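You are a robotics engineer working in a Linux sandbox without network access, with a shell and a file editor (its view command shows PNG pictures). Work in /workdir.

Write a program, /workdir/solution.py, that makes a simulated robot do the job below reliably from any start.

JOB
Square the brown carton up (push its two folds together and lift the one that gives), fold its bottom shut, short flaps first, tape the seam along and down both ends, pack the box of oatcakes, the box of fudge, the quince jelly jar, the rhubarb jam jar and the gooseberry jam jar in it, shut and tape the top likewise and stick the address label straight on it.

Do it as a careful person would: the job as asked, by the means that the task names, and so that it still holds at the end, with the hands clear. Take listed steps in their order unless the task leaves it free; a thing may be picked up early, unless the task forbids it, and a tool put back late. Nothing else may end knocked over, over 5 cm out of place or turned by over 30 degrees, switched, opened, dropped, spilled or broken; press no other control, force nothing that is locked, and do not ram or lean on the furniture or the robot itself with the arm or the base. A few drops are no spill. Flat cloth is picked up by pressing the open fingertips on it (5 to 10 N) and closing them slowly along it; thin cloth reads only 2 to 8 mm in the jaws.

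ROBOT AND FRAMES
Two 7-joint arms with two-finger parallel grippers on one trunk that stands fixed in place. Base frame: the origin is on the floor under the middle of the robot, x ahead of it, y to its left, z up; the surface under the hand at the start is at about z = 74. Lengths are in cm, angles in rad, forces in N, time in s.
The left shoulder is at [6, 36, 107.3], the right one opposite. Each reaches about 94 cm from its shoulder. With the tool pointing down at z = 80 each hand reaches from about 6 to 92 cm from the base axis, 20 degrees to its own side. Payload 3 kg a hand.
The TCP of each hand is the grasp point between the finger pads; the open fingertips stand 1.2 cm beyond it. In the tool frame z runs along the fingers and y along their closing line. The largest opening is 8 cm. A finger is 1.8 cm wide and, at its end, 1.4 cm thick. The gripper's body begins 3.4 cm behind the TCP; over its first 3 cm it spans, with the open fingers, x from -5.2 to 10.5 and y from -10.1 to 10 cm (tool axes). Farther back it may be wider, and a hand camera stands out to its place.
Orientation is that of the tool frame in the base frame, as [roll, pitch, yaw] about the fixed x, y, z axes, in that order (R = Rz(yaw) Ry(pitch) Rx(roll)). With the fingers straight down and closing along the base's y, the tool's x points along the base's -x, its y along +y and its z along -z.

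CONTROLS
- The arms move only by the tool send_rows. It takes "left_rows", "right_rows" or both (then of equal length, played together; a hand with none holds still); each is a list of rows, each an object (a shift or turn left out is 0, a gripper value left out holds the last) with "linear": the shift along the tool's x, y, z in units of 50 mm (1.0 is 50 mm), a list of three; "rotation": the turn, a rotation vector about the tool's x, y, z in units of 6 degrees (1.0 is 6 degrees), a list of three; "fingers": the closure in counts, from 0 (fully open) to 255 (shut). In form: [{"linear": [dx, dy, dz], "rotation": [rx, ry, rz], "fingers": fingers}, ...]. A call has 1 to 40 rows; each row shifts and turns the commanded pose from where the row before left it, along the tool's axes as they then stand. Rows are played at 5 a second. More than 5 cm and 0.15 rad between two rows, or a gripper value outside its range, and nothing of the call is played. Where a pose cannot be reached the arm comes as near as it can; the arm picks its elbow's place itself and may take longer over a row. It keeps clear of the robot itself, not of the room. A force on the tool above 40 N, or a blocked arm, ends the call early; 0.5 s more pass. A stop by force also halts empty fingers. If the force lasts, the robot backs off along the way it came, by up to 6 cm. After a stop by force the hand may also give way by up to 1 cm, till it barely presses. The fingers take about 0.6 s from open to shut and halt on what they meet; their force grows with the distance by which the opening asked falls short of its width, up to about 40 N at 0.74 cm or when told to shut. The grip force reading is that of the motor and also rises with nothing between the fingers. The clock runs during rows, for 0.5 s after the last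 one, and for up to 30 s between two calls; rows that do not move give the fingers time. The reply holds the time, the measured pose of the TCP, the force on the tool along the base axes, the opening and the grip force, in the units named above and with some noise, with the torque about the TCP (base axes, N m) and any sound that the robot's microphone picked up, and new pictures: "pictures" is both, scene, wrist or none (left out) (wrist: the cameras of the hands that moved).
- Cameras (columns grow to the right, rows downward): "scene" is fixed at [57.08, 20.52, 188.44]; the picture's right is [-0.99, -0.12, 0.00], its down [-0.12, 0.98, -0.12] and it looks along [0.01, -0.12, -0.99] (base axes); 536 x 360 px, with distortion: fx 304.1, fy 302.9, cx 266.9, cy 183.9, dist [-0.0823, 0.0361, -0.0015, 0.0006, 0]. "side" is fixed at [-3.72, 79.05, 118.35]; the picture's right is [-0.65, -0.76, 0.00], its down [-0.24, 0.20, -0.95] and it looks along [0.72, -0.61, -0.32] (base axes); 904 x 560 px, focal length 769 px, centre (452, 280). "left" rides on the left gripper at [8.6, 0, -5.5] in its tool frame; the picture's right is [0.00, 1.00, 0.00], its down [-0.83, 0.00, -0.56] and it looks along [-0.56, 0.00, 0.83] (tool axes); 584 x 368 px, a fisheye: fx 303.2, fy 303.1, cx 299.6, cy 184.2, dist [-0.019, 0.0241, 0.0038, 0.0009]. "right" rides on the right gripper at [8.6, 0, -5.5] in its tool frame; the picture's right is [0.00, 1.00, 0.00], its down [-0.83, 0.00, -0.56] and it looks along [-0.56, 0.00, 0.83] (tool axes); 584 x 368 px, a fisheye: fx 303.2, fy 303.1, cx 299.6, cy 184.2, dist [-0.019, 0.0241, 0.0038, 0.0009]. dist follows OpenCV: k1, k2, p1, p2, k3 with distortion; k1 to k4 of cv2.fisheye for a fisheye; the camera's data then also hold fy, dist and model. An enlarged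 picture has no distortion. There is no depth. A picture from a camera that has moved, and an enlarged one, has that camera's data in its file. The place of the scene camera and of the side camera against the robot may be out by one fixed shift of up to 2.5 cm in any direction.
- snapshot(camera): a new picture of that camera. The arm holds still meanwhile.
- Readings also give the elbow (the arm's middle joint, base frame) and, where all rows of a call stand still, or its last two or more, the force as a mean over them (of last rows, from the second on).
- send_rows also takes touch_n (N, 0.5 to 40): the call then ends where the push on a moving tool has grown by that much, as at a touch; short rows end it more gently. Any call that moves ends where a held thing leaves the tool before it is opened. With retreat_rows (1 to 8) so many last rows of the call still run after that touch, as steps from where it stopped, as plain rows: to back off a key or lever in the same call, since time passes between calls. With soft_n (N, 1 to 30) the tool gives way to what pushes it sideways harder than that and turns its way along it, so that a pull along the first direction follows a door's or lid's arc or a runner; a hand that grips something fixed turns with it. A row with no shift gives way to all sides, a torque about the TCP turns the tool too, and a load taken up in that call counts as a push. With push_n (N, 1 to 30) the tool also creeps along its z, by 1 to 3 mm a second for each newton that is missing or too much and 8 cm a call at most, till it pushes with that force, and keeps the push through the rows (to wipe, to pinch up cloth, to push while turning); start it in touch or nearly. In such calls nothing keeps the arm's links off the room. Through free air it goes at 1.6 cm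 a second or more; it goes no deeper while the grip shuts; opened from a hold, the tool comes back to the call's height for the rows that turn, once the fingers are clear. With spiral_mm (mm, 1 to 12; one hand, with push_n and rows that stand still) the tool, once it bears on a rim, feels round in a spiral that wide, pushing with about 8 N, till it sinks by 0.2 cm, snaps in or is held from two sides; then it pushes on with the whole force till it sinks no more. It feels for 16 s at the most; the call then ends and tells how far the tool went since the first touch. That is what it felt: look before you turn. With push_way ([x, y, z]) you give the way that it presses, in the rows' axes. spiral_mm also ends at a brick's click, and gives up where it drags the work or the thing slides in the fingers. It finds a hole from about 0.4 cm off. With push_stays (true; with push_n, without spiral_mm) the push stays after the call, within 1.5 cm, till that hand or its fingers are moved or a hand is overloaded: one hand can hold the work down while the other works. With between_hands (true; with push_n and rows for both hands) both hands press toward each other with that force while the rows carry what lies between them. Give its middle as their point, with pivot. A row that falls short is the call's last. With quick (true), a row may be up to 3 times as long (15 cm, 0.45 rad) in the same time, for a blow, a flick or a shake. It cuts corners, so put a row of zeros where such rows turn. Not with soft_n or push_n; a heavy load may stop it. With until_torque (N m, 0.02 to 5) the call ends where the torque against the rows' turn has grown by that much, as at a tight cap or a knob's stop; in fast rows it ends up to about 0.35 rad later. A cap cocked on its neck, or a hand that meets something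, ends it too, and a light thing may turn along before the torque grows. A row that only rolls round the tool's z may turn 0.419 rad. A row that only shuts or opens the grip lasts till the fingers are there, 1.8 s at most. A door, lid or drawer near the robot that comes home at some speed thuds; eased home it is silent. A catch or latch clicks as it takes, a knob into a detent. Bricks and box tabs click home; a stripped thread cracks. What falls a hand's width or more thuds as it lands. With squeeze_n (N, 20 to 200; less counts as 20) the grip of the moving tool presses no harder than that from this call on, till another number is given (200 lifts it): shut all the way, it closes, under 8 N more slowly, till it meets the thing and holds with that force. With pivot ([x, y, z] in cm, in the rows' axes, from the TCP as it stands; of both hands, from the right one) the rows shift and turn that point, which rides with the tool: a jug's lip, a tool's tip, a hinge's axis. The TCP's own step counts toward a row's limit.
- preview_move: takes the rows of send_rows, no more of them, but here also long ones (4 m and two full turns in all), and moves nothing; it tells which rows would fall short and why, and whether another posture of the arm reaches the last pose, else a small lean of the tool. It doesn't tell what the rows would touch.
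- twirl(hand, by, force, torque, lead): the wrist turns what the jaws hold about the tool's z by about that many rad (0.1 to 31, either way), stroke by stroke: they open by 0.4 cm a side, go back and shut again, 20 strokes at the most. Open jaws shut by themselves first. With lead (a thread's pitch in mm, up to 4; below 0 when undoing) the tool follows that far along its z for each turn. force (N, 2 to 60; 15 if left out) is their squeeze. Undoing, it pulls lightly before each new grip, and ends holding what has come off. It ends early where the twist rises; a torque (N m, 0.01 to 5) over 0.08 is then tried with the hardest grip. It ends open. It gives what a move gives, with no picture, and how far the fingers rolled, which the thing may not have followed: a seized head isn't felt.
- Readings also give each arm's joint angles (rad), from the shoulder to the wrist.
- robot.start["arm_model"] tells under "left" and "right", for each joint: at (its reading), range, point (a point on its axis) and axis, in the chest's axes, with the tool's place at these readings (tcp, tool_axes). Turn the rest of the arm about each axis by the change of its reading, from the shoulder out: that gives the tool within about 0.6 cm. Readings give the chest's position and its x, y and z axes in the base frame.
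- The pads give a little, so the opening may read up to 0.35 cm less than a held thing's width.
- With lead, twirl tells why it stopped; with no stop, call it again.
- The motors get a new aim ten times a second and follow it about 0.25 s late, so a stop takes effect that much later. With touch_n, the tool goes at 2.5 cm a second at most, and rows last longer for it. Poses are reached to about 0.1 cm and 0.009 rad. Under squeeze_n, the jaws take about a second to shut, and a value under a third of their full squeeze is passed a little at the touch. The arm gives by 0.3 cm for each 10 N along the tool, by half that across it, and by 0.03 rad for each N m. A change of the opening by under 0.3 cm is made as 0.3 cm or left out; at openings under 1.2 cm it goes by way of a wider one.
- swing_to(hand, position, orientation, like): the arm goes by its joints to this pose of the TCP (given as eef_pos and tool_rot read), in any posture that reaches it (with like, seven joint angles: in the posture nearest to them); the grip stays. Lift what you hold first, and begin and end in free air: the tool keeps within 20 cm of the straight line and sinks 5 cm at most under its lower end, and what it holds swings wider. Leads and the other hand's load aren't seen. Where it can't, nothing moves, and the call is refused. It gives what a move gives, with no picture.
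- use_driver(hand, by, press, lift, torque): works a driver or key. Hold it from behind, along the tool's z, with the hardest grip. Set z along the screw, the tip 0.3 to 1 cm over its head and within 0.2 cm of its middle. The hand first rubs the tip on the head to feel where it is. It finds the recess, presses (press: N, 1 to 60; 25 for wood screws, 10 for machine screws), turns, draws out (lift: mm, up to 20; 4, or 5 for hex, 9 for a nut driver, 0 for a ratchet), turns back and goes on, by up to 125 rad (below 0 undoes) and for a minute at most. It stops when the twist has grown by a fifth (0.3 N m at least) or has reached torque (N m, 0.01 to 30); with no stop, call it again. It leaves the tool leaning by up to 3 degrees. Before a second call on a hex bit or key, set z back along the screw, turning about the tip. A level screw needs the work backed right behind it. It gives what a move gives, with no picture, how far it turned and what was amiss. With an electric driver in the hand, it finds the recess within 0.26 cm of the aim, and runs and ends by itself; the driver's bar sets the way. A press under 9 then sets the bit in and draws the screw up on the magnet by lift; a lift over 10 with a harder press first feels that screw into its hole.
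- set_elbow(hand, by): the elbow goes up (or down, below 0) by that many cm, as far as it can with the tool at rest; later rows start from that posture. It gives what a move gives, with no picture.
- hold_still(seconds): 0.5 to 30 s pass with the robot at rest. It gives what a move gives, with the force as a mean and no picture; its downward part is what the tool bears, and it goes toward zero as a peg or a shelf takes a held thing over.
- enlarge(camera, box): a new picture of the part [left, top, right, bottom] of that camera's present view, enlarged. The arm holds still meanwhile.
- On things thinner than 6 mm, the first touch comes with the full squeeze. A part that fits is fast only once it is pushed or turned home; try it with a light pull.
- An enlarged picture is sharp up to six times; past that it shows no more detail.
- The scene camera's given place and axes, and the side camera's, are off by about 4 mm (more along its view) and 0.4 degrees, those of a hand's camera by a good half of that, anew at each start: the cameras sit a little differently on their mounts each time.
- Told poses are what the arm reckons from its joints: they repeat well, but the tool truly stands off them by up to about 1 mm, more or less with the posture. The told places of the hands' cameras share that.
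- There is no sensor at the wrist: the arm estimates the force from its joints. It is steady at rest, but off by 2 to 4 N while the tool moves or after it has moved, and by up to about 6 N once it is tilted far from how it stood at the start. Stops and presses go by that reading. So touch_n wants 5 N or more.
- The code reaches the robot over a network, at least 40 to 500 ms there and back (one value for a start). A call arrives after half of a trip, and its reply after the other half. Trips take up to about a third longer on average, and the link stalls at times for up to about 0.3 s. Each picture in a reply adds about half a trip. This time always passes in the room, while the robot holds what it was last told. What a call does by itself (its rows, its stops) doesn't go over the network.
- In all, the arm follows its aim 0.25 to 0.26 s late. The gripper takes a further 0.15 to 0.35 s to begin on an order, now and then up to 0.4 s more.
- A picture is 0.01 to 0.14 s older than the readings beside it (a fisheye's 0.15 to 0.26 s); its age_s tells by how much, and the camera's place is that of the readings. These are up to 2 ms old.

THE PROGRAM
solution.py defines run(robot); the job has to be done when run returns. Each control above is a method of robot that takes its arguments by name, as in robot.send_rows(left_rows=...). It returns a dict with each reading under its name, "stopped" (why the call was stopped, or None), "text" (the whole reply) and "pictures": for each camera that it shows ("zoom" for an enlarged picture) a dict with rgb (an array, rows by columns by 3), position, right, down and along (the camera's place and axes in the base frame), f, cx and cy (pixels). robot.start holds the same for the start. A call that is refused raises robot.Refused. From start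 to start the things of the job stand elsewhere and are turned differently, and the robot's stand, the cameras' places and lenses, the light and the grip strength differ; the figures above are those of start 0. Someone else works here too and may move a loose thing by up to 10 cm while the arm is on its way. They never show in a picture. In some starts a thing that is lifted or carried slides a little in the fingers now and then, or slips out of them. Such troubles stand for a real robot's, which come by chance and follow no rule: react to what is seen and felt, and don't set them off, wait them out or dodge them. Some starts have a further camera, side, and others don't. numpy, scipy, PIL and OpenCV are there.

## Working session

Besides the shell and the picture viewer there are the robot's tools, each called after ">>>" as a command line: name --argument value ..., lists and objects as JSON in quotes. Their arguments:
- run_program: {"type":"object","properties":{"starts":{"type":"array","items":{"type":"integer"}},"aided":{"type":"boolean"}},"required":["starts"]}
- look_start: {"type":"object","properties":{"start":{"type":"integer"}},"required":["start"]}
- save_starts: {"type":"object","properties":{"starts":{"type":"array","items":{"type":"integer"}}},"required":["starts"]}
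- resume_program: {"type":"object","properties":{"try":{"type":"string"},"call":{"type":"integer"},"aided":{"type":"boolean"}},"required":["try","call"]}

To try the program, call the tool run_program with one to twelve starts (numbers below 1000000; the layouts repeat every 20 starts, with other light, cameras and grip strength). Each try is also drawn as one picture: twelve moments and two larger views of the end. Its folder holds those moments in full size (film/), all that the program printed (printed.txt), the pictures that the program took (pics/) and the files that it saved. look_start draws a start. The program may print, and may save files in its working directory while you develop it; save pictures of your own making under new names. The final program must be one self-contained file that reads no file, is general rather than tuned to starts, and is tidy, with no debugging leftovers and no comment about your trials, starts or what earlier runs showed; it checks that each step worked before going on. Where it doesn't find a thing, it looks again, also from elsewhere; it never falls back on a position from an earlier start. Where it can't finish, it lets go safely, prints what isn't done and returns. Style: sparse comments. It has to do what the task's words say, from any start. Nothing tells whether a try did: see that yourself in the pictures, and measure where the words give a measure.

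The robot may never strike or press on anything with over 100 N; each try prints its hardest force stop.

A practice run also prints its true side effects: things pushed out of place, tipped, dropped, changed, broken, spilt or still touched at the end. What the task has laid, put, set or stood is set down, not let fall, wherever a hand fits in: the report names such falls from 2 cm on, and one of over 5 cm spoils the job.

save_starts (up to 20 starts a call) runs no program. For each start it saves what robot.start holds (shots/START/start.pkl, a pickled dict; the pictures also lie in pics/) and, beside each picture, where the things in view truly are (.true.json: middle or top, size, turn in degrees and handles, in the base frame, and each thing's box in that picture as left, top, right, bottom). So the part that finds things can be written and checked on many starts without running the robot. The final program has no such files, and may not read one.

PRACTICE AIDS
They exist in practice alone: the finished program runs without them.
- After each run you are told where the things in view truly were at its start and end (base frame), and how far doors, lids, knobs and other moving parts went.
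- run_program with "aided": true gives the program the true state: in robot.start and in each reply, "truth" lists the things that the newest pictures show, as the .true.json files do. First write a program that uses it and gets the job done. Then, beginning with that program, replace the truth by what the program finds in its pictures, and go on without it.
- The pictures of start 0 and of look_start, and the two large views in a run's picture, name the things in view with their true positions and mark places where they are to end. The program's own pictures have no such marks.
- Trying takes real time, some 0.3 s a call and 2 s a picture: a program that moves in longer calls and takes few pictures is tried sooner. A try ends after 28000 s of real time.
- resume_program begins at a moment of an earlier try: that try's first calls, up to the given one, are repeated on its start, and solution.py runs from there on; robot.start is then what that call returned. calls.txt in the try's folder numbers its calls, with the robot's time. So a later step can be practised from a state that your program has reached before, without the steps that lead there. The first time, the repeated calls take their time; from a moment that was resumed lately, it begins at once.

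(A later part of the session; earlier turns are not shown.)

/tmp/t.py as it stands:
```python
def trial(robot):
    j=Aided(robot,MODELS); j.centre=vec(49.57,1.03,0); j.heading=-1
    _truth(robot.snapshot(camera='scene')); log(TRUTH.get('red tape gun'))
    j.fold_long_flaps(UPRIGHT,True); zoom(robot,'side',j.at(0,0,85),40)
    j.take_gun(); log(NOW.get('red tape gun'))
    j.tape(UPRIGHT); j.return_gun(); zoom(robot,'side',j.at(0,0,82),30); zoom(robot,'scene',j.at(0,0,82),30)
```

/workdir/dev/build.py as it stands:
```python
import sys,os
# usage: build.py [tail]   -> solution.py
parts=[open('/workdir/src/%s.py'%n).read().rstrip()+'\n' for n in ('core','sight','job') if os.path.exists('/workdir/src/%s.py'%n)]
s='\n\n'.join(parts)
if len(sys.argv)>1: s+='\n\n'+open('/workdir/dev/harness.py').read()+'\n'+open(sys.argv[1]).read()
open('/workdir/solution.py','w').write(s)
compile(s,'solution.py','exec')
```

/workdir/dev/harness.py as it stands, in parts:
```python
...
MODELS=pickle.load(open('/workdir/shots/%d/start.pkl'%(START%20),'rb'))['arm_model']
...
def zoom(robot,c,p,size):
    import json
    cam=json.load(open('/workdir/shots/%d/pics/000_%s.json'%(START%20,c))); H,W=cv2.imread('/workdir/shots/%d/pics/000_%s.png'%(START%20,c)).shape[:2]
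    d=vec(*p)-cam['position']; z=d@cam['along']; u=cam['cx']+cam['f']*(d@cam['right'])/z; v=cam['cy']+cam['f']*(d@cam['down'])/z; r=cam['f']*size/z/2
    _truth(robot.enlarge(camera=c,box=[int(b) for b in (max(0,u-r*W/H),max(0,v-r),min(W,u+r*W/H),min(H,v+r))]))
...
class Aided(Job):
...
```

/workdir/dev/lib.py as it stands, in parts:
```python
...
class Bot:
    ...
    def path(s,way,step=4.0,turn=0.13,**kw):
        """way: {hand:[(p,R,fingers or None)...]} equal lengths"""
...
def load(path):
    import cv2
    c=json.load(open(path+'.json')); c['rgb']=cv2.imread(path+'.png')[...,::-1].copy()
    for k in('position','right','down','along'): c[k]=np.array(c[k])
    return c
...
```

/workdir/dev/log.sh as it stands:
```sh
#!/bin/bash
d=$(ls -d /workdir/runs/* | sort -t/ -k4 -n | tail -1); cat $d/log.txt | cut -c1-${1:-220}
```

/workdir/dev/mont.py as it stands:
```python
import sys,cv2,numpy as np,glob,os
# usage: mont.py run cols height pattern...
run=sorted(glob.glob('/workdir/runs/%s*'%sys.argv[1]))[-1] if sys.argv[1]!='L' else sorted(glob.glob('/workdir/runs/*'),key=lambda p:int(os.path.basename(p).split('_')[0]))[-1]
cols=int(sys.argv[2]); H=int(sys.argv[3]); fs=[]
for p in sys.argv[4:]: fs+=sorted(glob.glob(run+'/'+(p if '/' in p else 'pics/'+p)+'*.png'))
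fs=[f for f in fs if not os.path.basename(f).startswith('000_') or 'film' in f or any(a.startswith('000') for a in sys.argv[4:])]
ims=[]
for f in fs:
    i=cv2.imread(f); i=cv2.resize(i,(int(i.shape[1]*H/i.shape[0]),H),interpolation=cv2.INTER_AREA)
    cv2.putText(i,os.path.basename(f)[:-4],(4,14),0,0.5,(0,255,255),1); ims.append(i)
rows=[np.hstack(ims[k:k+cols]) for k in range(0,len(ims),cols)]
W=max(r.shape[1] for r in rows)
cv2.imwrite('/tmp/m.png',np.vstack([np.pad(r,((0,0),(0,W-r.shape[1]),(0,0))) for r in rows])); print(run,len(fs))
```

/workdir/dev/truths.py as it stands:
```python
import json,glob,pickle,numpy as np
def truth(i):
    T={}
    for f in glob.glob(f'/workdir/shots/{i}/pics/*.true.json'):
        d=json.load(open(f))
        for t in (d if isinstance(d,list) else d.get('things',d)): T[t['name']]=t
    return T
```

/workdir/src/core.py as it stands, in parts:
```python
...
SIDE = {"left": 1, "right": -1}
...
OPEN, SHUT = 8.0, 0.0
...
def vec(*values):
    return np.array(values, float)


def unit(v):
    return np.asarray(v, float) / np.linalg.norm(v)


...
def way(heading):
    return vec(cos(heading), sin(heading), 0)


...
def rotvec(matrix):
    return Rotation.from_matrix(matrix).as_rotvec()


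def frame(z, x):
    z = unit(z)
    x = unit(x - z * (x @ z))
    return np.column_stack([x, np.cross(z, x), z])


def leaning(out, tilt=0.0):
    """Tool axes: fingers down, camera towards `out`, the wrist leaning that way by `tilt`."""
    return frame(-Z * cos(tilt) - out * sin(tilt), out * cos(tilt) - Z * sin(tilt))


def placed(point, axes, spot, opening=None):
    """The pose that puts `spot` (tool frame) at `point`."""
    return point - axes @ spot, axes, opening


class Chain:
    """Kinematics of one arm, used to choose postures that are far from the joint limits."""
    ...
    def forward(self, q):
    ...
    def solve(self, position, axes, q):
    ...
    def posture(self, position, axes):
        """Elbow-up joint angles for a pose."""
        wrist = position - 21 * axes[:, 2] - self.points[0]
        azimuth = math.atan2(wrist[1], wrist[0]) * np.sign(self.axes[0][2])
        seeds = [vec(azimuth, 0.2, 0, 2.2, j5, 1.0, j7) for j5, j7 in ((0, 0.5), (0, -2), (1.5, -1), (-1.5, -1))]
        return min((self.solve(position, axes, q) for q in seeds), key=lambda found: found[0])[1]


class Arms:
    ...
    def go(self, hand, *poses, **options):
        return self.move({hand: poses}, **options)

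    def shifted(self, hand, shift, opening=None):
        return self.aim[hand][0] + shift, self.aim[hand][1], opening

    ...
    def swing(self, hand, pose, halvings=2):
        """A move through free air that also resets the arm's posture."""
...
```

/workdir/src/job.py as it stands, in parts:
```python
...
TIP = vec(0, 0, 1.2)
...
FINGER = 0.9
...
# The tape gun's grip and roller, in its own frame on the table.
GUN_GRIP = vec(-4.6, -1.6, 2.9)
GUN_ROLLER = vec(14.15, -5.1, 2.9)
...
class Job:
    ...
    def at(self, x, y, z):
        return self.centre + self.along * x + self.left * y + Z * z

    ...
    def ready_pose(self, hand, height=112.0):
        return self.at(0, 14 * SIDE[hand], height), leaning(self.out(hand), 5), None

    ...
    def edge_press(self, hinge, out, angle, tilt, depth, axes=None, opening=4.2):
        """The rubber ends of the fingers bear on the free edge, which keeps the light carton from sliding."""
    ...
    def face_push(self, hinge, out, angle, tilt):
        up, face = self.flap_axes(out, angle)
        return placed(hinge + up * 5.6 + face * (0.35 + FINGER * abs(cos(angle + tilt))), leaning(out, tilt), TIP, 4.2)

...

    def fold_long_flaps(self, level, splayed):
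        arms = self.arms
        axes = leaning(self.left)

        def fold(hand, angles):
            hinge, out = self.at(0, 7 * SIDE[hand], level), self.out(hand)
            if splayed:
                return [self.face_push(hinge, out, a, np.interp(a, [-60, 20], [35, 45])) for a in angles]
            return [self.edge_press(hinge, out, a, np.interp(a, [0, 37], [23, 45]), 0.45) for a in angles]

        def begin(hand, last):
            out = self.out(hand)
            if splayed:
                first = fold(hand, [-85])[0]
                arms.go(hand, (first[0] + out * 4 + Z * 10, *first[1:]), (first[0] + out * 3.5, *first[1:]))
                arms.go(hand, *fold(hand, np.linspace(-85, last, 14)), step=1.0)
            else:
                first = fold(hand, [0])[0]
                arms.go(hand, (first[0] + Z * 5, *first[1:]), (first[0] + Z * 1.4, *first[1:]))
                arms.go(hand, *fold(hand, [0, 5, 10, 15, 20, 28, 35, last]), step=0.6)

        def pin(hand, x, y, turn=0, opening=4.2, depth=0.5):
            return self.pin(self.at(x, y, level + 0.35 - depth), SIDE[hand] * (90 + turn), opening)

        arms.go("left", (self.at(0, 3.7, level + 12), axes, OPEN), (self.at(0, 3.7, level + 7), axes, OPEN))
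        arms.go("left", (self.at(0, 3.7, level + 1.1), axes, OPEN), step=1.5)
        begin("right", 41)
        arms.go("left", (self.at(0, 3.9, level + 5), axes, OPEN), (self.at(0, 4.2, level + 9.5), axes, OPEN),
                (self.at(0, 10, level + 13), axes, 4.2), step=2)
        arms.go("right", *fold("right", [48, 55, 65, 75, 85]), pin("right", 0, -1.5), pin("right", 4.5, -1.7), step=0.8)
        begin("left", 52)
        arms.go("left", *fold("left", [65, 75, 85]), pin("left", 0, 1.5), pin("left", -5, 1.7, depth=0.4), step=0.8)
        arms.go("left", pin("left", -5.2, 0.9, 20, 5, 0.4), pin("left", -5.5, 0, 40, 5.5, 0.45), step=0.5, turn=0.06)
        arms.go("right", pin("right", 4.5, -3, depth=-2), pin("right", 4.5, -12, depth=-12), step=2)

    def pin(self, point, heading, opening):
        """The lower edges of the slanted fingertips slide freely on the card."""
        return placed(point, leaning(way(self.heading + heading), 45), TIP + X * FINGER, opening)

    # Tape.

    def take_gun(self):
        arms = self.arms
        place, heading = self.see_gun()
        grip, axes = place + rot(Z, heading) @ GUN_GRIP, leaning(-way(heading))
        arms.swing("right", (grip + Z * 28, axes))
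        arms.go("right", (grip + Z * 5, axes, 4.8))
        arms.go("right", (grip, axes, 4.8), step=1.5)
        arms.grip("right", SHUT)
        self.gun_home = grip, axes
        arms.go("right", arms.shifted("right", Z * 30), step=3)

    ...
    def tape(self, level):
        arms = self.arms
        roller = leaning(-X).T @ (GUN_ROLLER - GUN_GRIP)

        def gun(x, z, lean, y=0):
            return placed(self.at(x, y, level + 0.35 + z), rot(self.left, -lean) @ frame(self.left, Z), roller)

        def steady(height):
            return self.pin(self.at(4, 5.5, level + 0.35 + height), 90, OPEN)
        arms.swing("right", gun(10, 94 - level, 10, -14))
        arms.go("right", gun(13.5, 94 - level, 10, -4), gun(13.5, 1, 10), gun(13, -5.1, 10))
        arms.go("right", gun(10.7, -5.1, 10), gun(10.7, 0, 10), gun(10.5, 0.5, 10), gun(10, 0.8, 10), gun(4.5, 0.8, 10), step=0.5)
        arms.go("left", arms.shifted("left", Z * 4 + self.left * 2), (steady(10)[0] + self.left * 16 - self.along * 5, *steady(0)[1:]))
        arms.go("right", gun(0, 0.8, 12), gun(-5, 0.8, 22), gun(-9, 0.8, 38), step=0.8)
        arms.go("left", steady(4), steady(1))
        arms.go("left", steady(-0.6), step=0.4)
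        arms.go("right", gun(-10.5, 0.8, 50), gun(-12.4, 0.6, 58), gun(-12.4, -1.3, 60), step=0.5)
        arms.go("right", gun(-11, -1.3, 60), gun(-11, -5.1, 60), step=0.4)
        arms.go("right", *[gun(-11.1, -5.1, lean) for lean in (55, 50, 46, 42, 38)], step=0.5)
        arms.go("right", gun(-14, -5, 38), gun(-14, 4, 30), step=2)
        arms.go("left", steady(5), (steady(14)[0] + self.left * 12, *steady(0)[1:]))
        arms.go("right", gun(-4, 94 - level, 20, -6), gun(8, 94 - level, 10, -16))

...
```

```bash
cd /workdir && sed -n '/^def run/,$p' runs/027_start10/solution.py | tail -45; head -20 runs/027_start10/log.txt | cut -c1-200; sed -n '/^def run/,$p' runs/034_start10/solution.py | tail -40 | head -20; cat > /tmp/a.py <<'E'
import sys; sys.path.insert(0,'/workdir/dev')
from truths import *
for i in range(20):
    T=truth(i); g=T.get('red tape gun'); l=T.get('address label'); f=T.get('label feeder')
    print(i,g and (g['centre'],g['yaw']), l and (l['centre'],l['yaw'],l['size']), f and (f['centre'],f['size']))
E
python3 /tmp/a.py
```

```text
def run(robot):
    quiet()
    b=Bot(robot)
    M=V(50.4,1.0,91.05); a=unit(V(1,-.055,0)); d=np.cross(Z,a)
    grip=V(-3.3,-1.6,2.9)
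    roller=DOWN.T@(V(14.15,-5.1,2.9)-grip)
    def T(x,z,psi):
        Rt=rot(d,-psi)@frame(d,Z); return M+a*x+Z*z-Rt@roller,Rt
    def rep(tag): print(tag,words(b.last),'F',b.force('right'),'T',V(*b.last['right_ft_torque']),'w',b.last['right_width'],'L',b.force('left'))
    p,R=b.pose('left'); b.path({'left':[(p+Z*4-a,R,None),(p+Z*8+d*20,R,120)]}); rep('left off'); tr(b)
    RL=frame(-Z,d); swing(b,'left',M+d*22+Z*10,RL)
    b.zoom_at('side',M+a*3,24)
    for x,z,psi in ((0,.8,10),(-5,.8,20),(-9,.8,35)):
        b.go('right',*T(x,z,psi),step=1); rep((x,z))
    tr(b); b.zoom_at('side',M-a*3,24)
    b.path({'left':[(M+a*4+d*5+Z*6,RL,120),(M+a*4+d*5+Z*.7,RL,120)]},step=2); rep('held')
    for x,z,psi in ((-10,.8,45),(-10.7,.3,48),(-10.9,-.5,48),(-10.9,-1.5,48),(-10.9,-3,48),(-10.9,-4.5,48),(-10.9,-6,48)):
        b.go('right',*T(x,z,psi),step=.5); rep((x,z))
    tr(b); b.zoom_at('side',M-a*10-Z*2,16)
    for x,z,psi in ((-10.9,-6,43),(-10.9,-6,38),(-11.5,-6,33),(-13,-6,33),(-15,-6,33)):
        b.go('right',*T(x,z,psi),step=.5); rep((x,z,psi)); b.zoom_at('side',M-a*10-Z*2,16)
    tr(b)
left off [] F [0.8 0.6 4.7] T [-0.1   0.16 -0.01] w 2.18 L [-2.  -0.7 -0.2]
    [50.7, 8.3, 85.9] 179.0 90 bb=90 Bw=93 fb=90 lb=90 lw=87 rb=90 rw=87
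   swing left e0.000 [ 0.28 -0.14  0.    2.4   0.    0.88 -1.35] got [ 0.31 -0.14 -0.03  2.4  -0.01  0.88 -1.34] t=197.6 
(0, 0.8) ['heard: rip, rip'] F [0.9 0.2 4.7] T [ 0.    0.23 -0.19] w 2.18 L [0.5 1.2 0.2]
(-5, 0.8) ['heard: rip'] F [ 1.  -0.4  5. ] T [-0.11 -0.18  0.07] w 2.18 L [0.6 1.1 0.3]
(-9, 0.8) ['heard: rip, rip'] F [ 0.1 -0.3  0.4] T [ 0.22 -0.31 -0.25] w 2.18 L [0.1 0.8 0.2]
    [50.7, 8.3, 85.9] 179.0 90 bb=90 fb=90 ft=1 lb=90 lw=87 rb=90 rw=87
held ['the left forearm leant on something, up to 57 N', 'hardest press of base, trunk or arm so far: 55 N', 'stopped in row 12 (left hand): the arm was blocked; the commanded pose is now the measured
(-10, 0.8) ['the left forearm leant on something, up to 7 N', 'hardest press of base, trunk or arm so far: 55 N'] F [ 0.4 -0.6 -0.9] T [-0.01 -0.13 -0.18] w 2.18 L [0.5 0.  0.6]
(-10.7, 0.3) ['hardest press of base, trunk or arm so far: 55 N'] F [ 2.5 -0.2  5.3] T [-0.16 -0.99 -0.05] w 2.18 L [ 0.  -0.2  0.7]
(-10.9, -0.5) ['hardest press of base, trunk or arm so far: 55 N'] F [-2.3  0.  11.5] T [-0.2  -1.23 -0.01] w 2.26 L [ 0.1 -0.2  0.6]
(-10.9, -1.5) ['hardest press of base, trunk or arm so far: 55 N'] F [-1.5 -3.5  8.4] T [-0.14 -1.15 -0.15] w 2.4 L [ 0.  -0.1  0.7]
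(-10.9, -3) ['heard: rip', 'hardest press of base, trunk or arm so far: 55 N'] F [-2.4 -1.5 12.2] T [-0.23 -1.98 -0.29] w 2.58 L [0.1 0.1 0.6]
(-10.9, -4.5) ['hardest press of base, trunk or arm so far: 55 N'] F [-4.1 -2.5 14.3] T [-0.1  -2.47 -0.5 ] w 2.76 L [0.  0.3 0.9]
(-10.9, -6) ['hardest press of base, trunk or arm so far: 55 N'] F [-2.6 -3.2 16.8] T [-0.06 -2.46 -0.38] w 3.02 L [-0.1  0.3  0.7]
    [50.7, 8.6, 85.9] 179.0 90 bb=90 Bw=93 fb=90 ft=3 lb=90 lw=87 rb=90
(-10.9, -6, 43) ['hardest press of base, trunk or arm so far: 55 N'] F [-4.4 -1.8 15.4] T [ 0.52 -2.59 -0.4 ] w 3.08 L [-0.2  0.3  0.5]
(-10.9, -6, 38) ['hardest press of base, trunk or arm so far: 55 N'] F [-4.1 -2.1 16.1] T [ 0.45 -2.7  -0.42] w 3.16 L [2.1 0.  0.4]
(-11.5, -6, 33) ['hardest press of base, trunk or arm so far: 55 N'] F [-12.9  -5.   19.4] T [ 0.67 -2.84 -0.55] w 3.22 L [11.7  3.   0.1]
(-13, -6, 33) ['hardest press of base, trunk or arm so far: 55 N'] F [ 1.3 -1.1 13.6] T [ 0.65 -2.64 -0.21] w 3.28 L [0.8 1.1 0.4]
def run(robot):
    try: run2(robot)
    except Exception as e: print('FAILED',repr(e))
def run2(robot):
    quiet()
    b=Bot(robot)
    p,R=b.pose('left'); b.go('left',p+Z*12+Y*12)
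    p,R=b.pose('right'); qs(b,'right'); b.path({'right':[(p+Z*5,R),(V(45,-6,113),rot(Y,-20)@frame(Y,Z)),(V(58,-17,111),rot(Y,-10)@frame(Y,Z))]}); qs(b,'right'); brief(b)
    G=V(57.5,-34.3,74); g=G+V(-3.3,-1.6,4.1)
    swing(b,'right',g+Z*22,DOWN)
    b.path({'right':[(g+Z*2,DOWN)]}); b.go('right',g-Z*1,step=.4,touch_n=6); brief(b,'gun down','R'); b.grip('right',100,3); b.go('right',g+Z*22); b.snap('scene'); print(b.truth['red tape gun'])
    C=V(50.5,1.1,85.85); a=unit(V(1,-.02,0)); d=np.cross(Z,a)
    def both(c,pitch,gap,up=0,tilt=30):
        w={}
        for h,s in (('left',1),('right',-1)):
            R=rot(d,pitch)@rot(a,-s*tilt)@frame(-Z,d*s)
            w[h]=(c+d*s*(7.35+gap)-R@V(-.9,0,1.2)+Z*up,R,0)
        return w
    def move(ws,**kw): return b.path({h:[w[h] for w in ws] for h in ('left','right')},**kw)
    for p0,p1,z0,z1 in ((-45,45,85.85,84.35),(-55,35,84.35,79.2)):
0 ([60.2, -25.6, 76.9], 0.0) ([59.2, -40.1, 81.5], -104.0, [7.6, 11.4, 0.0]) None
1 None ([49.3, -38.8, 81.5], -99.0, [7.6, 11.4, 0.0]) None
2 None ([53.1, -40.1, 81.5], -107.0, [7.6, 11.4, 0.0]) None
3 ([64.9, -35.1, 76.9], 0.0) ([62.1, -49.6, 81.5], -103.0, [7.6, 11.4, 0.0]) None
4 ([67.2, -21.0, 76.9], 2.0) ([66.6, -35.5, 81.5], -91.0, [7.6, 11.4, 0.0]) None
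5 None ([59.2, -43.7, 81.5], -89.0, [7.6, 11.4, 0.0]) None
6 ([60.6, -30.4, 76.9], 0.0) ([61.3, -45.9, 81.5], -86.0, [7.6, 11.4, 0.0]) None
7 None ([58.3, -39.0, 81.5], -83.0, [7.6, 11.4, 0.0]) None
8 None ([64.4, -55.3, 81.5], -82.0, [7.6, 11.4, 0.0]) None
9 None ([52.8, -50.6, 81.5], -92.0, [7.6, 11.4, 0.0]) None
10 None ([55.2, -48.4, 81.5], -92.0, [7.6, 11.4, 0.0]) None
11 None ([53.1, -35.6, 81.5], -75.0, [7.6, 11.4, 0.0]) None
12 None ([51.2, -42.0, 81.5], -73.0, [7.6, 11.4, 0.0]) None
13 None ([58.2, -44.8, 81.5], -106.0, [7.6, 11.4, 0.0]) None
14 ([47.5, -29.3, 76.9], 0.0) ([48.9, -44.3, 81.5], -90.0, [7.6, 11.4, 0.0]) None
15 ([53.0, -30.9, 76.9], -3.0) ([53.6, -46.0, 81.5], -87.0, [7.6, 11.4, 0.0]) None
16 None ([55.8, -45.7, 81.5], -86.0, [7.6, 11.4, 0.0]) None
17 None ([52.2, -46.8, 81.5], -77.0, [7.6, 11.4, 0.0]) None
18 None ([63.0, -56.2, 81.5], -74.0, [7.6, 11.4, 0.0]) None
19 None ([46.2, -43.5, 81.5], -97.0, [7.6, 11.4, 0.0]) None
```

```bash
cd /workdir && cat /tmp/k.py
```

```text
import sys,pickle; sys.path.insert(0,'/workdir/dev')
from lib import *
D=pickle.load(open('/workdir/shots/0/start.pkl','rb'))
A={k:Arm(D['arm_model'][k],V(*D['chest position'])) for k in('left','right')}
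def track(h,poses,tag):
    a=A[h]; p,R=poses[0]; q,e=posture(a,p,R,nominal(a,p,R)); out=[]
    for p,R in poses[1:]:
        q,e=posture(a,p,R,[q]); out.append((a.margin(q),e,q))
    w=min(out,key=lambda o:o[0]-10*o[1]); print(tag,'margin %.2f err %.3f'%w[:2],w[2],'last',out[-1][2],'elbow',a.fk(out[-1][2])[2][3])
if __name__=='__main__':
  for cx in (44,50,59):
    for cy in (0,8):
        P=V(cx-10.3,cy-7.2,88)
        for nm,R1 in (('camdown',DOWN),('camup',frame(-Z,X))):
            track('right',[(P+Z*15,R1)]+[(P+Z*8-X*4,rot(Y,-t)@R1) for t in (20,40,60,80,90)]+[(P-X*4,rot(Y,-90)@R1)],f'{cx} {cy} {nm}')
  print('tape near wall')
  roller=DOWN.T@V(18.75,-3.5,0)
  for cx,cy,yaw in ((45,0,0),(45,5,0),(45,0,-12),(45,5,-12),(47,-4,-12),(50,0,0),(50,0,-12),(59,0,0),(59,0,-12)):
    a=rot(Z,yaw)@X; d=np.cross(Z,a)
    for top in (91.05,84.15):
      M=V(cx,cy,top)
      def T(x,z,psi): Rt=rot(d,-psi)@frame(d,Z); return M+a*x+Z*z-Rt@roller,Rt
      track('right',[T(14,2,10),T(11,-5,10),T(10,1,10),T(0,1,10),T(-5,1,25),T(-9,1,45),T(-12.4,0,62),T(-12,-5,62)],f'{cx} {cy} {yaw} {top}')
```

```bash
cd /workdir && cat > dev/kin.py <<'E'
import sys,pickle
exec(open('/workdir/src/core.py').read())
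np.set_printoptions(precision=2,suppress=True,linewidth=170)
D=pickle.load(open('/workdir/shots/0/start.pkl','rb'))
CH={h:Chain(D['arm_model'][h],vec(*D['chest position'])) for h in SIDE}
def plain(ch,p,R,q):
    for i in range(25):
        pp,r,pts,js=ch.forward(q); e=np.r_[(p-pp)/30,rotvec(R@r.T)]
        J=np.r_[np.cross(js,pp-pts).T/30,js.T]; q=np.clip(q+J.T@np.linalg.solve(J@J.T+1e-3*np.eye(6),e),ch.low,ch.high)
    return q,np.abs(e).max()
def track(h,poses,tag=''):
    ch=CH[h]; q=ch.posture(*poses[0][:2]); worst=(9,0,q); p0,r0=poses[0][:2]
    for w in poses[1:]:
        p,R=w[:2]
        for t in (.25,.5,.75,1):
            q,e=plain(ch,p0+(p-p0)*t,r0@Rotation.from_rotvec(rotvec(r0.T@R)*t).as_matrix(),q)
            m=np.minimum(q-ch.low,ch.high-q)
            if m.min()-10*e<worst[0]-10*worst[1]: worst=(m.min(),e,q,m.argmin()+1)
        p0,r0=p,R
    print(tag,'margin %.2f j%d err %.3f'%(worst[0],worst[3],worst[1]),'last',q)
E
cat > /tmp/a.py <<'E'
exec(open('/workdir/dev/kin.py').read())
print(CH['left'].low,CH['left'].high)
for cx,cy in ((45,5),(50,1),(59,-3),(59,6)):
  for lev in (84,91):
    c=vec(cx,cy,lev)
    for hd,t in ((130,45),(130,30),(130,20)):
        track('left',[(c+vec(0,14,22),leaning(Y,5)),(c+vec(-4,16,0),leaning(Y,35)),(c+vec(-4,3,1),leaning(Y,45)),(c+vec(-5.5,0,1),leaning(way(hd),t))],f'{cx} {cy} {lev} {hd} {t}')
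E
python3 /tmp/a.py
```

```text
[-2.86 -1.73 -2.86  0.1  -2.86 -0.58 -3.65] [2.86 1.73 2.86 3.04 2.86 3.12 2.08]
45 5 84 130 45 margin 0.00 j5 err 0.000 last [ 0.99  0.17 -0.22  2.54  2.86  0.36 -2.93]
45 5 84 130 30 margin 0.27 j4 err 0.000 last [ 1.05  0.23 -0.17  2.42  2.42  0.05 -2.4 ]
45 5 84 130 20 margin 0.27 j4 err 0.000 last [ 1.03  0.2  -0.09  2.6   1.25 -0.01 -1.18]
45 5 91 130 45 margin 0.08 j5 err 0.000 last [ 0.99 -0.02 -0.2   2.54  2.79  0.17 -2.86]
45 5 91 130 30 margin 0.24 j4 err 0.000 last [ 1.1   0.   -0.13  2.61  1.6  -0.04 -1.52]
45 5 91 130 20 margin 0.24 j4 err 0.000 last [ 0.83 -0.07 -0.05  2.75  0.25  0.11 -0.34]
50 1 84 130 45 margin 0.04 j5 err 0.000 last [ 0.79  0.3  -0.04  2.33  2.82  0.28 -2.9 ]
50 1 84 130 30 margin 0.45 j4 err 0.000 last [ 0.8   0.35  0.08  2.25  2.17 -0.03 -2.18]
50 1 84 130 20 margin 0.45 j4 err 0.000 last [ 1.03  0.3  -0.17  2.46  0.91  0.06 -0.89]
50 1 91 130 45 margin 0.21 j5 err 0.000 last [ 0.88  0.14 -0.09  2.34  2.65  0.14 -2.71]
50 1 91 130 30 margin 0.42 j4 err 0.000 last [ 0.92  0.13 -0.02  2.49  1.22 -0.01 -1.2 ]
50 1 91 130 20 margin 0.42 j4 err 0.000 last [ 1.01  0.09 -0.24  2.54  0.31  0.17 -0.39]
59 -3 84 130 45 margin 0.21 j5 err 0.000 last [ 0.56  0.51  0.16  1.98  2.65  0.13 -2.83]
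59 -3 84 130 30 margin 0.55 j6 err 0.000 last [ 0.68  0.5   0.14  2.14  1.23 -0.03 -1.32]
59 -3 84 130 20 margin 0.74 j6 err 0.000 last [ 0.97  0.48 -0.22  2.16  0.69  0.2  -0.74]
59 -3 91 130 45 margin 0.54 j5 err 0.000 last [ 0.63  0.36  0.15  2.04  2.32  0.05 -2.44]
59 -3 91 130 30 margin 0.66 j6 err 0.000 last [ 0.84  0.31 -0.07  2.25  0.84  0.09 -0.91]
59 -3 91 130 20 margin 0.73 j4 err 0.000 last [ 0.95  0.31 -0.24  2.21  0.41  0.31 -0.51]
59 6 84 130 45 margin 0.39 j5 err 0.000 last [ 0.36  0.39  0.23  2.2   2.47  0.24 -2.76]
59 6 84 130 30 margin 0.58 j6 err 0.000 last [ 0.42  0.41  0.28  2.24  1.58  0.   -1.8 ]
59 6 84 130 20 margin 0.70 j4 err 0.000 last [ 0.73  0.37 -0.09  2.33  0.79  0.15 -0.99]
59 6 91 130 45 margin 0.68 j4 err 0.000 last [ 0.46  0.22  0.17  2.27  2.18  0.18 -2.39]
59 6 91 130 30 margin 0.65 j4 err 0.000 last [ 0.58  0.2   0.09  2.38  1.07  0.1  -1.26]
59 6 91 130 20 margin 0.65 j4 err 0.000 last [ 0.69  0.18 -0.1   2.38  0.45  0.26 -0.69]
```

```bash
cd /workdir && cat > /tmp/a.py <<'E'
exec(open('/workdir/dev/kin.py').read())
for cx,cy in ((45,5),(50,1),(59,-3)):
  for lev in (84,91):
    c=vec(cx,cy,lev)
    track('left',[(c+vec(0,14,22),leaning(Y,5)),(c+vec(-4,16,0),leaning(Y,35)),(c+vec(-4,3,1),leaning(Y,45)),(c+vec(-4,3,2),leaning(Y,20)),(c+vec(-5.5,0,1),leaning(way(130),15)),(c+vec(-5.5,10,10),leaning(way(90),15)),(c+vec(0,20,10),leaning(way(90),45)),(c+vec(4,6,1),leaning(way(90),45))],f'{cx} {cy} {lev}')
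E
python3 /tmp/a.py
python3 - <<'E'
s=open('src/job.py').read()
a=s.index('    def fold_long_flaps'); b=s.index('    # Tape.')
s=s[:a]+'''    def fold_long_flaps(self, level, splayed):
        """Ends with the left hand on the seam's near end, one finger on each long flap."""
        arms = self.arms
        axes = leaning(self.left)

        def fold(hand, angles):
            hinge, out = self.at(-4 * SIDE[hand], 7 * SIDE[hand], level), self.out(hand)
            if splayed:
                return [self.face_push(hinge, out, a, np.interp(a, [-60, 20], [35, 45])) for a in angles]
            return [self.edge_press(hinge, out, a, np.interp(a, [0, 37], [23, 45]), 0.45) for a in angles]

        def begin(hand, last):
            out = self.out(hand)
            if splayed:
                first = fold(hand, [-85])[0]
                arms.go(hand, (first[0] + out * 4 + Z * 10, *first[1:]), (first[0] + out * 3.5, *first[1:]))
                arms.go(hand, *fold(hand, np.linspace(-85, last, 14)), step=1.0)
            else:
                first = fold(hand, [0])[0]
                arms.go(hand, (first[0] + Z * 5, *first[1:]), (first[0] + Z * 1.4, *first[1:]))
                arms.go(hand, *fold(hand, [0, 5, 10, 15, 20, 28, 35, last]), step=0.6)

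        def pin(x, y, height, heading, tilt=45):
            return self.pin(self.at(x, y, level + 0.35 + height), heading, tilt, 4.2)

        arms.go("left", (self.at(0, 3.7, level + 12), axes, OPEN), (self.at(0, 3.7, level + 7), axes, OPEN))
        arms.go("left", (self.at(0, 3.7, level + 1.1), axes, OPEN), step=1.5)
        begin("right", 41)
        arms.go("left", (self.at(0, 3.9, level + 5), axes, OPEN), (self.at(0, 4.2, level + 9.5), axes, OPEN),
                (self.at(0, 10, level + 13), axes, 4.2), step=2)
        arms.go("right", *fold("right", [48, 55, 65, 75, 85]), pin(4, -1.7, -0.5, -90), step=0.8)
        begin("left", 52)
        arms.go("left", *fold("left", [65, 75, 82]), pin(-4, 2.3, 0.6, 90), pin(-4, 2.3, 0.6, 90, 20), step=0.8)
        arms.go("left", pin(-4.8, 0.5, 0.6, 130, 15), pin(-4.8, 0.5, -0.3, 130, 15), step=0.4, turn=0.09)
        arms.go("right", pin(4, -3, 2, -90), pin(4, -12, 12, -90), step=2)

    def pin(self, point, heading, tilt, opening):
        """The lower edges of the slanted fingertips at `point`."""
        return placed(point, leaning(way(self.heading + heading), tilt), TIP + X * FINGER, opening)

'''+s[b:]
s=s.replace("90, OPEN)","90, 45, OPEN)")
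s=s.replace('''        arms.go("left", arms.shifted("left", Z * 4 + self.left * 2), (steady(10)[0] + self.left * 16 - self.along * 5, *steady(0)[1:]))
''','''        arms.go("left", arms.shifted("left", Z * 4), self.pin(self.at(-5, 12, level + 8), 90, 15, OPEN),
                self.pin(self.at(0, 20, level + 10), 90, 45, OPEN))
''')
s=s.replace("GUN_GRIP = vec(-4.6, -1.6, 2.9)","GUN_GRIP = vec(-4.0, -1.6, 4.25)")
s=s.replace('''        arms.go("right", (grip, axes, 4.8), step=1.5)''','''        arms.go("right", (grip, axes, 4.8), step=1.0, touch_n=10)''')
open('src/job.py','w').write(s)
E
python3 dev/build.py /tmp/t.py
```

```text
45 5 84 margin 0.22 j4 err 0.000 last [ 2.33 -0.69 -1.95  2.51  0.76  0.2  -2.09]
45 5 91 margin 0.24 j4 err 0.000 last [ 1.59  0.26 -1.25  2.46  1.46  0.96 -2.32]
50 1 84 margin 0.43 j4 err 0.000 last [ 0.94  0.45 -0.54  2.23  1.56  0.9  -2.39]
50 1 91 margin 0.42 j4 err 0.000 last [ 1.07  0.29 -0.69  2.27  1.41  0.89 -2.24]
59 -3 84 margin 0.76 j4 err 0.000 last [ 0.48  0.6  -0.07  1.89  1.3   0.77 -2.19]
59 -3 91 margin 0.73 j4 err 0.000 last [ 0.57  0.47 -0.19  1.93  1.24  0.84 -2.08]
```

>>> resume_program --try "runs/042_start10" --call 276 --aided true

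```text
start 10: the program ran to its end; ended at 569 s after 38 calls; force stops 0; side effects: none; picture: runs/044_start10/film.png
truly, at the start (base frame, cm): brown carton middle [50.5, -1.3, 74.2], turned -94.0 degrees; box of oatcakes middle [65.4, 41.2, 77.4], turned -73.0 degrees; brown carton inside top [46.3, -1.0, 81.3], turned -94.0 degrees; box of fudge middle [59.1, 31.9, 77.1], turned -73.0 degrees; quince jelly jar middle [46.0, 37.8, 77.5], turned -73.0 degrees; rhubarb jam jar middle [49.7, 29.5, 77.5], turned -73.0 degrees; gooseberry jam jar middle [54.6, 40.5, 77.5], turned -73.0 degrees; address label middle [55.2, -48.4, 81.5], turned -92.0 degrees; preserves tray middle [56.4, 36.4, 74.5], turned -73.0 degrees; brown carton left bottom flap middle [42.7, 2.3, 74.8], turned to 0.0 degrees (shut 90.0, open 0.0); brown carton front bottom flap middle [42.1, -0.7, 74.2], turned to 0.0 degrees (shut 90.0, open 0.0); brown carton back bottom flap middle [41.1, -14.6, 75.1], turned to 0.0 degrees (shut 90.0, open 0.0); brown carton left wall middle [50.7, 1.7, 74.8], turned to 2.0 degrees (shut 90.0, open 0.0); brown carton back wall middle [49.5, -15.2, 75.1], turned to 178.0 degrees (shut 90.0, open 0.0); brown carton right bottom flap middle [41.3, -17.7, 74.4], turned to -0.0 degrees (shut 90.0, open 0.0); brown carton left top flap middle [58.6, 1.1, 74.8], turned to 0.0 degrees (shut 90.0, open 0.0)
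truly, at the end (base frame, cm): brown carton middle [49.7, 8.3, 79.0], turned 0.0 degrees; box of oatcakes middle [45.4, -3.5, 77.7], turned 177.0 degrees; box of fudge middle [59.1, 29.6, 77.1], turned -73.0 degrees; quince jelly jar middle [55.1, 2.7, 77.8], turned -72.0 degrees; rhubarb jam jar middle [49.8, 2.7, 77.4], turned -72.0 degrees; gooseberry jam jar middle [44.1, 2.7, 77.8], turned -71.0 degrees; address label middle [55.2, -48.4, 81.5], turned -92.0 degrees; brown carton front top flap middle [49.7, 4.8, 83.8], turned to 89.4 degrees (shut 90.0, open 0.0); brown carton right top flap middle [56.6, 1.0, 83.4], turned to 89.6 degrees (shut 90.0, open 0.0); brown carton left top flap middle [43.3, 1.4, 83.4], turned to 89.6 degrees (shut 90.0, open 0.0); brown carton back top flap middle [50.2, -2.4, 83.8], turned to 89.5 degrees (shut 90.0, open 0.0); brown carton right wall middle [60.1, 1.1, 79.0], turned to 87.4 degrees (shut 90.0, open 0.0); red tape gun middle [57.7, -34.0, 76.9], turned 0.0 degrees; brown carton front bottom flap middle [49.7, 4.8, 74.2], turned to 90.0 degrees (shut 90.0, open 0.0); label feeder middle [57.7, -48.5, 77.7], turned -92.0 degrees; brown carton left wall middle [39.8, 1.2, 79.0], turned to 87.4 degrees (shut 90.0, open 0.0)
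truly, parts that move: brown carton left bottom flap turns from 90 (shut) to 0 (open) degrees: 0 at the start, 0 to 89.7 on the way, 89.7 at the end; brown carton front bottom flap turns from 90 (shut) to 0 (open) degrees: 0 at the start, 0 to 90 on the way, 90 at the end; brown carton back bottom flap turns from 90 (shut) to 0 (open) degrees: 0 at the start, 0 to 90 on the way, 90 at the end; brown carton left wall turns from 90 (shut) to 0 (open) degrees: 2 at the start, 2 to 87.4 on the way, 87.4 at the end; brown carton back wall turns from 90 (shut) to 0 (open) degrees: 178 at the start, 92.6 to 178 on the way, 92.6 at the end; brown carton right bottom flap turns from 90 (shut) to 0 (open) degrees: -0 at the start, -0 to 89.7 on the way, 89.7 at the end; brown carton left top flap turns from 90 (shut) to 0 (open) degrees: 0 at the start, 0 to 89.7 on the way, 89.6 at the end; brown carton front top flap turns from 90 (shut) to 0 (open) degrees: -69.2 at the start, -69.2 to 89.4 on the way, 89.4 at the end
```

```bash
cd /workdir && dev/log.sh 200;  python3 dev/mont.py L 3 330 '*zoom'
```

```text
None
fold_long_flaps:314 t=474 L[49.6  4.8 90.8] F[-1 -1 -1] w8.0 | [49.7, 8.2, 79.0] -1.0/90 bt=-69 ft=-69 lt=51 rt=51
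fold_long_flaps:315 t=475 L[49.6  4.7 85.2] F[-1 -1  5] w8.0 | [49.8, 8.3, 79.0] -1.0/90 ft=-69 lt=86 rt=87
begin:304 t=477 R[ 53.2 -15.7  84.2] F[-1 -1 -1] w4.2 | [49.8, 8.3, 79.0] -1.0/90 bt=-69 ft=-69 lt=87 rt=87
begin:305 t=482 R[53.4 -3.5 89.2] F[ 0 -4  0] w4.2 | [49.8, 8.3, 79.0] -1.0/90 bt=40 ft=-69 lt=88 rt=88
fold_long_flaps:317 t=485 L[49.6 11.1 96.9] F[0 0 0] w5.9 | [49.8, 8.3, 79.0] -1.0/90 bt=40 ft=-69 lt=83 rt=88
fold_long_flaps:319 t=487 L[49.7 11.  97. ] F[0 1 0] w4.2 R[53.5 -0.9 85.4] F[ 2 -5  8] w4.2 | [49.8, 8.4, 79.0] 0.0/90 bt=90 ft=-69 lt=90 rt=90
begin:304 t=489 L[45.8 18.  84.4] F[0 1 0] w4.2 R[53.4 -0.8 85.4] F[-1 -1  7] w4.2
begin:305 t=495 L[45.6  4.9 88.6] F[0 5 2] w4.2 | [49.8, 8.4, 79.0] 0.0/90 bt=90 ft=51 lt=90 rt=90
fold_long_flaps:321 t=497 L[45.6  2.9 86.5] F[0 4 3] w4.2 | [49.8, 8.4, 79.0] 0.0/90 bt=90 ft=79 lt=90 rt=90
fold_long_flaps:322 t=500 L[45.1  1.  85.6] F[3 0 6] w4.2 | [49.7, 8.4, 79.0] 0.0/90 bt=90 ft=88 lt=90 rt=90
fold_long_flaps:323 t=503 R[ 53.3 -11.2  97.6] F[-1 -1 -2] w4.2 | [49.7, 8.4, 79.0] 0.0/90 bt=88 ft=88 lt=90 rt=90
take_gun:335 t=506 R[ 53.4 -35.8 106.3] F[-1  0 -3] w4.2
take_gun:336 t=508 R[ 53.5 -35.8  83.3] F[ 0  0 -1] w4.8
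take_gun:337 t=511 R[ 53.4 -35.8  78.3] F[-1 -2 -1] w4.8
take_gun:338 t=512 R[ 53.4 -35.8  78.3] F[-2 -2  0] w2.2
take_gun:340 t=514 R[ 53.3 -35.8 108.2] F[ 0  0 -5] w2.2
{'name': 'red tape gun', 'centre': [57.3, -34.1, 106.8], 'size': [30.7, 12.5, 5.8], 'yaw': 0.0, 'tilt': 1, 'foot_top_z': [103.8, 109.9], 'handles': [[48.0, -35.8, 106.9]]}
tape:360 t=518 R[ 59.6 -14.5 112.8] F[-1 -2 -7] w2.2
tape:361 t=520 R[62.9 -0.6 97.6] F[ 0  0 -6] w2.2
tape:362 t=527 L[45.   1.1 85.5] F[ 0 -1  3] w4.2 R[ 54.4  -0.4 103.7] F[ 2 -1  3] w2.2 | [49.6, 8.3, 79.0] 0.0/90 bt=90 ft=89 lt=90 rt=90 heard: rip, rip, rip, rip
tape:363 t=529 L[49.8 21.2 95.4] F[0 0 0] w8.0
tape:365 t=536 R[ 32.2   0.1 101.5] F[ 0  0 -3] w2.2 heard: rip, rip, rip, rip, rip
tape:366 t=538 L[53.6  6.7 86.7] F[0 2 1] w8.0
tape:367 t=539 L[53.6  6.7 85.5] F[-2  3 10] w8.0
tape:368 t=545 R[23.3  0.3 95.1] F[ 0 -2 -6] w2.2 j4:0.03
tape:369 t=548 R[24.5  0.3 91.3] F[-5  1 -4] w2.2 j4:0.11 | [49.7, 8.3, 79.0] 0.0/90 bt=90 ft=89 lt=90 rt=90 heard: rip, rip, snap, rip, snap, rip
tape:370 t=552 R[29.9  0.1 95.6] F[-9  0 -6] w2.2 heard: snap, rip, snap, rip, snap
tape:371 t=554 R[ 29.6   0.2 105.7] F[-2 -2 -6] w2.2 j4:0.11
tape:372 t=556 L[53.8 18.7 99.8] F[ 0  0 -1] w8.0
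tape:373 t=558 R[ 57.6 -16.5 112.8] F[-2  0 -7] w2.2
return_gun:345 t=562 R[ 53.4 -35.8 108.2] F[-2  0 -8] w2.2
return_gun:346 t=564 R[ 53.6 -35.7  80.3] F[ 0  0 -5] w2.2
return_gun:347 t=566 R[ 53.7 -35.8  78.3] F[-1 -2 -4] w2.2 stopped in row 7 (right hand): the force on the tool changed by as much as was asked; the commanded pose now lies on the row's line, as far a
return_gun:348 t=567 R[ 53.6 -35.7  78.3] F[-1 -2 -1] w4.8
return_gun:349 t=569 R[ 53.6 -35.7 104.3] F[ 0 -2 -3] w4.8
/workdir/runs/044_start10 3
```

View /tmp/m.png

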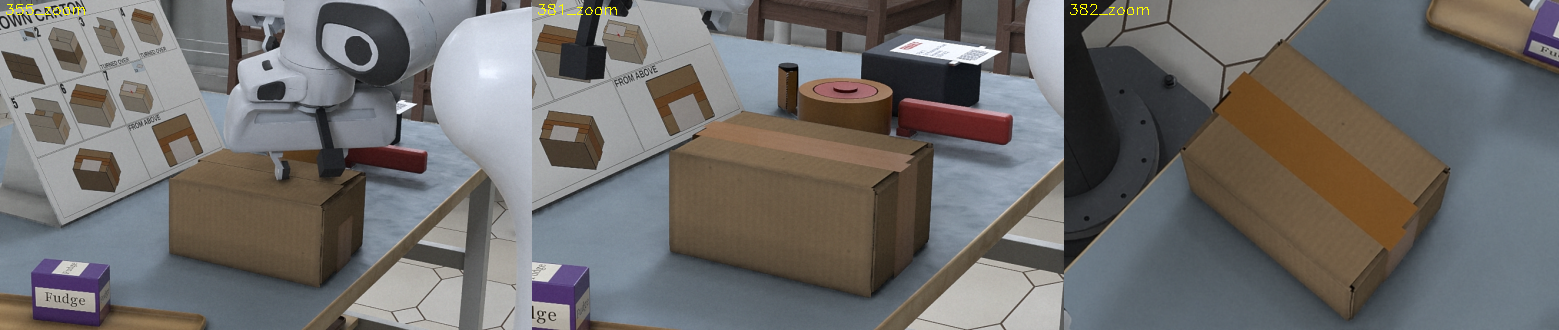

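```bash
cd /workdir && ls runs | tail -3 && cat runs/044_start10/printed.txt | tail -5
```

```text
042_start10
043_start10
044_start10
```

```bash
cd /workdir; tail -2 runs/044_start10/calls.txt; grep -h "heard" runs/026_start10/log.txt runs/030_start10/log.txt runs/031_start10/log.txt | cut -c1-140; cat >> dev/harness.py <<'E'
def cam_pose(target,dist,along,up):
    a=unit(along); Rt=frame(a,up)@frame(vec(-0.56,0,0.83),X).T
    return target-a*dist-Rt@vec(8.6,0,-5.5),Rt,None
E
cat > /tmp/t.py <<'E'
def trial(robot):
    j=Aided(robot,MODELS); j.centre=vec(49.7,1.1,0); j.heading=0; a=j.arms
    a.swing('right',cam_pose(j.at(10.3,0,79),26,vec(-.45,.35,-.8),X)); a.go('right',a.shifted('right',0,8)); robot.enlarge(camera='right',box=[200,110,400,250])
    a.swing('right',j.ready_pose('right'))
    a.swing('left',cam_pose(j.at(-10.3,0,79),24,vec(.6,-.3,-.7),-X)); robot.enlarge(camera='left',box=[200,110,400,250])
    zoom(robot,'side',j.at(-10,0,79),14); zoom(robot,'side',vec(70,-2,85),30)
    a.swing('left',j.ready_pose('left'))
    zoom(robot,'side',vec(55,-48,81),12)
E
python3 dev/build.py /tmp/t.py
```

```text
313 569.2 s enlarge
314 569.3 s enlarge
10.7 ['heard: rip'] F [ 3.7  0.3 -1.3] T [ 0.19 -0.93 -0.41] w 2.18 L [-3.3  0.1  6.6]
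-3.5 ['heard: rip'] F [ 3.2 -1.5 -1.7] T [ 0.16 -0.76 -0.32] w 2.18 L [-4.   0.4  6.9]
-2 ['heard: rip'] F [ 2.1 -0.9 -2.7] T [ 0.23 -0.74 -0.49] w 2.18 L [-4.2  0.5  6.9]
(9, 0.8) ['heard: rip'] F [ 2.1 -1.7  7.2] T [ 0.17 -0.3  -0.03] w 2.18 L [-2.4 -0.8  3.4]
(7, 0.8) ['heard: rip'] F [1.2 0.5 5. ] T [ 0.18 -0.18 -0.02] w 2.18 L [-2.2 -0.9  3.1]
(5, 0.8) ['heard: rip'] F [ 1.7 -2.   8.1] T [-0.09 -0.06  0.14] w 2.18 L [-2.5 -1.   3.3]
(-11, -1.3) ['heard: rip'] F [-8.2 -1.2 -4.7] T [-0.01  0.96 -0.45] w 2.18 L [-0.8 -0.4 14.4]
(-11, -2) ['heard: rip'] F [-3.8  0.1 -5.3] T [0.   0.84 0.03] w 2.18 L [-0.8  0.7 14.6]
(-11, -4.3) ['heard: rip'] F [-6.9  2.  -4.8] T [ 0.12  0.73 -0.24] w 2.18 L [-0.1 -0.5 14.2]
(-11.1, -5.1, 43) ['heard: snap'] F [-4.8  0.2 -7.1] T [ 0.4   0.78 -0.48] w 2.18 L [ 0.2  0.5 14. ]
```

>>> resume_program --try "runs/044_start10" --call 314 --aided true

```text
start 10: the program ran to its end; ended at 585 s after 10 calls; force stops 0; side effects: none; picture: runs/045_start10/film.png
truly, at the start (base frame, cm): brown carton middle [50.5, -1.3, 74.2], turned -94.0 degrees; box of oatcakes middle [65.4, 41.2, 77.4], turned -73.0 degrees; brown carton inside top [46.3, -1.0, 81.3], turned -94.0 degrees; box of fudge middle [59.1, 31.9, 77.1], turned -73.0 degrees; quince jelly jar middle [46.0, 37.8, 77.5], turned -73.0 degrees; rhubarb jam jar middle [49.7, 29.5, 77.5], turned -73.0 degrees; gooseberry jam jar middle [54.6, 40.5, 77.5], turned -73.0 degrees; address label middle [55.2, -48.4, 81.5], turned -92.0 degrees; preserves tray middle [56.4, 36.4, 74.5], turned -73.0 degrees; brown carton left bottom flap middle [42.7, 2.3, 74.8], turned to 0.0 degrees (shut 90.0, open 0.0); brown carton front bottom flap middle [42.1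, -0.7, 74.2], turned to 0.0 degrees (shut 90.0, open 0.0); brown carton back bottom flap middle [41.1, -14.6, 75.1], turned to 0.0 degrees (shut 90.0, open 0.0); brown carton left wall middle [50.7, 1.7, 74.8], turned to 2.0 degrees (shut 90.0, open 0.0); brown carton back wall middle [49.5, -15.2, 75.1], turned to 178.0 degrees (shut 90.0, open 0.0); brown carton right bottom flap middle [41.3, -17.7, 74.4], turned to -0.0 degrees (shut 90.0, open 0.0); brown carton left top flap middle [58.6, 1.1, 74.8], turned to 0.0 degrees (shut 90.0, open 0.0)
truly, at the end (base frame, cm): brown carton middle [49.7, 8.3, 79.0], turned 0.0 degrees; box of oatcakes middle [45.4, -3.5, 77.7], turned 177.0 degrees; box of fudge middle [59.1, 29.6, 77.1], turned -73.0 degrees; quince jelly jar middle [55.1, 2.7, 77.8], turned -72.0 degrees; rhubarb jam jar middle [49.8, 2.7, 77.4], turned -72.0 degrees; gooseberry jam jar middle [44.1, 2.7, 77.8], turned -71.0 degrees; address label middle [55.2, -48.4, 81.5], turned -92.0 degrees; brown carton back top flap middle [50.2, -2.4, 83.8], turned to 89.5 degrees (shut 90.0, open 0.0); brown carton front top flap middle [49.7, 4.8, 83.8], turned to 89.4 degrees (shut 90.0, open 0.0); brown carton left top flap middle [43.3, 1.4, 83.4], turned to 89.6 degrees (shut 90.0, open 0.0); brown carton right top flap middle [56.6, 1.0, 83.4], turned to 89.6 degrees (shut 90.0, open 0.0); brown carton back wall middle [50.2, -6.0, 79.0], turned to 92.6 degrees (shut 90.0, open 0.0); brown carton left wall middle [39.8, 1.2, 79.0], turned to 87.4 degrees (shut 90.0, open 0.0); brown carton right wall middle [60.1, 1.1, 79.0], turned to 87.4 degrees (shut 90.0, open 0.0); brown carton back bottom flap middle [50.2, -2.4, 74.2], turned to 90.0 degrees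 (shut 90.0, open 0.0); brown carton front bottom flap middle [49.7, 4.8, 74.2], turned to 90.0 degrees (shut 90.0, open 0.0)
truly, parts that move: brown carton left bottom flap turns from 90 (shut) to 0 (open) degrees: 0 at the start, 0 to 89.7 on the way, 89.7 at the end; brown carton front bottom flap turns from 90 (shut) to 0 (open) degrees: 0 at the start, 0 to 90 on the way, 90 at the end; brown carton back bottom flap turns from 90 (shut) to 0 (open) degrees: 0 at the start, 0 to 90 on the way, 90 at the end; brown carton left wall turns from 90 (shut) to 0 (open) degrees: 2 at the start, 2 to 87.4 on the way, 87.4 at the end; brown carton back wall turns from 90 (shut) to 0 (open) degrees: 178 at the start, 92.6 to 178 on the way, 92.6 at the end; brown carton right bottom flap turns from 90 (shut) to 0 (open) degrees: -0 at the start, -0 to 89.7 on the way, 89.7 at the end; brown carton left top flap turns from 90 (shut) to 0 (open) degrees: 0 at the start, 0 to 89.7 on the way, 89.6 at the end; brown carton front top flap turns from 90 (shut) to 0 (open) degrees: -69.2 at the start, -69.2 to 89.4 on the way, 89.4 at the end
```

```bash
cd /workdir && dev/log.sh 200;  python3 dev/mont.py L 3 400 '*zoom'
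```

```text
trial:517 t=574 R[64.  -5.6 94.2] F[ 1 -3 -1] w4.8 | [49.7, 8.3, 79.0] 0.0/90 bt=90 ft=89 lt=90 rt=90
trial:517 t=575 R[64.  -5.6 94.2] F[-1 -2 -1] w8.0
trial:518 t=578 R[ 49.7 -12.8 112. ] F[ 0  0 -3] w8.0
trial:519 t=582 L[33.6  6.6 91.9] F[0 0 0] w8.0
trial:521 t=585 L[ 49.7  15.2 112. ] F[0 0 0] w8.0
/workdir/runs/045_start10 6
```

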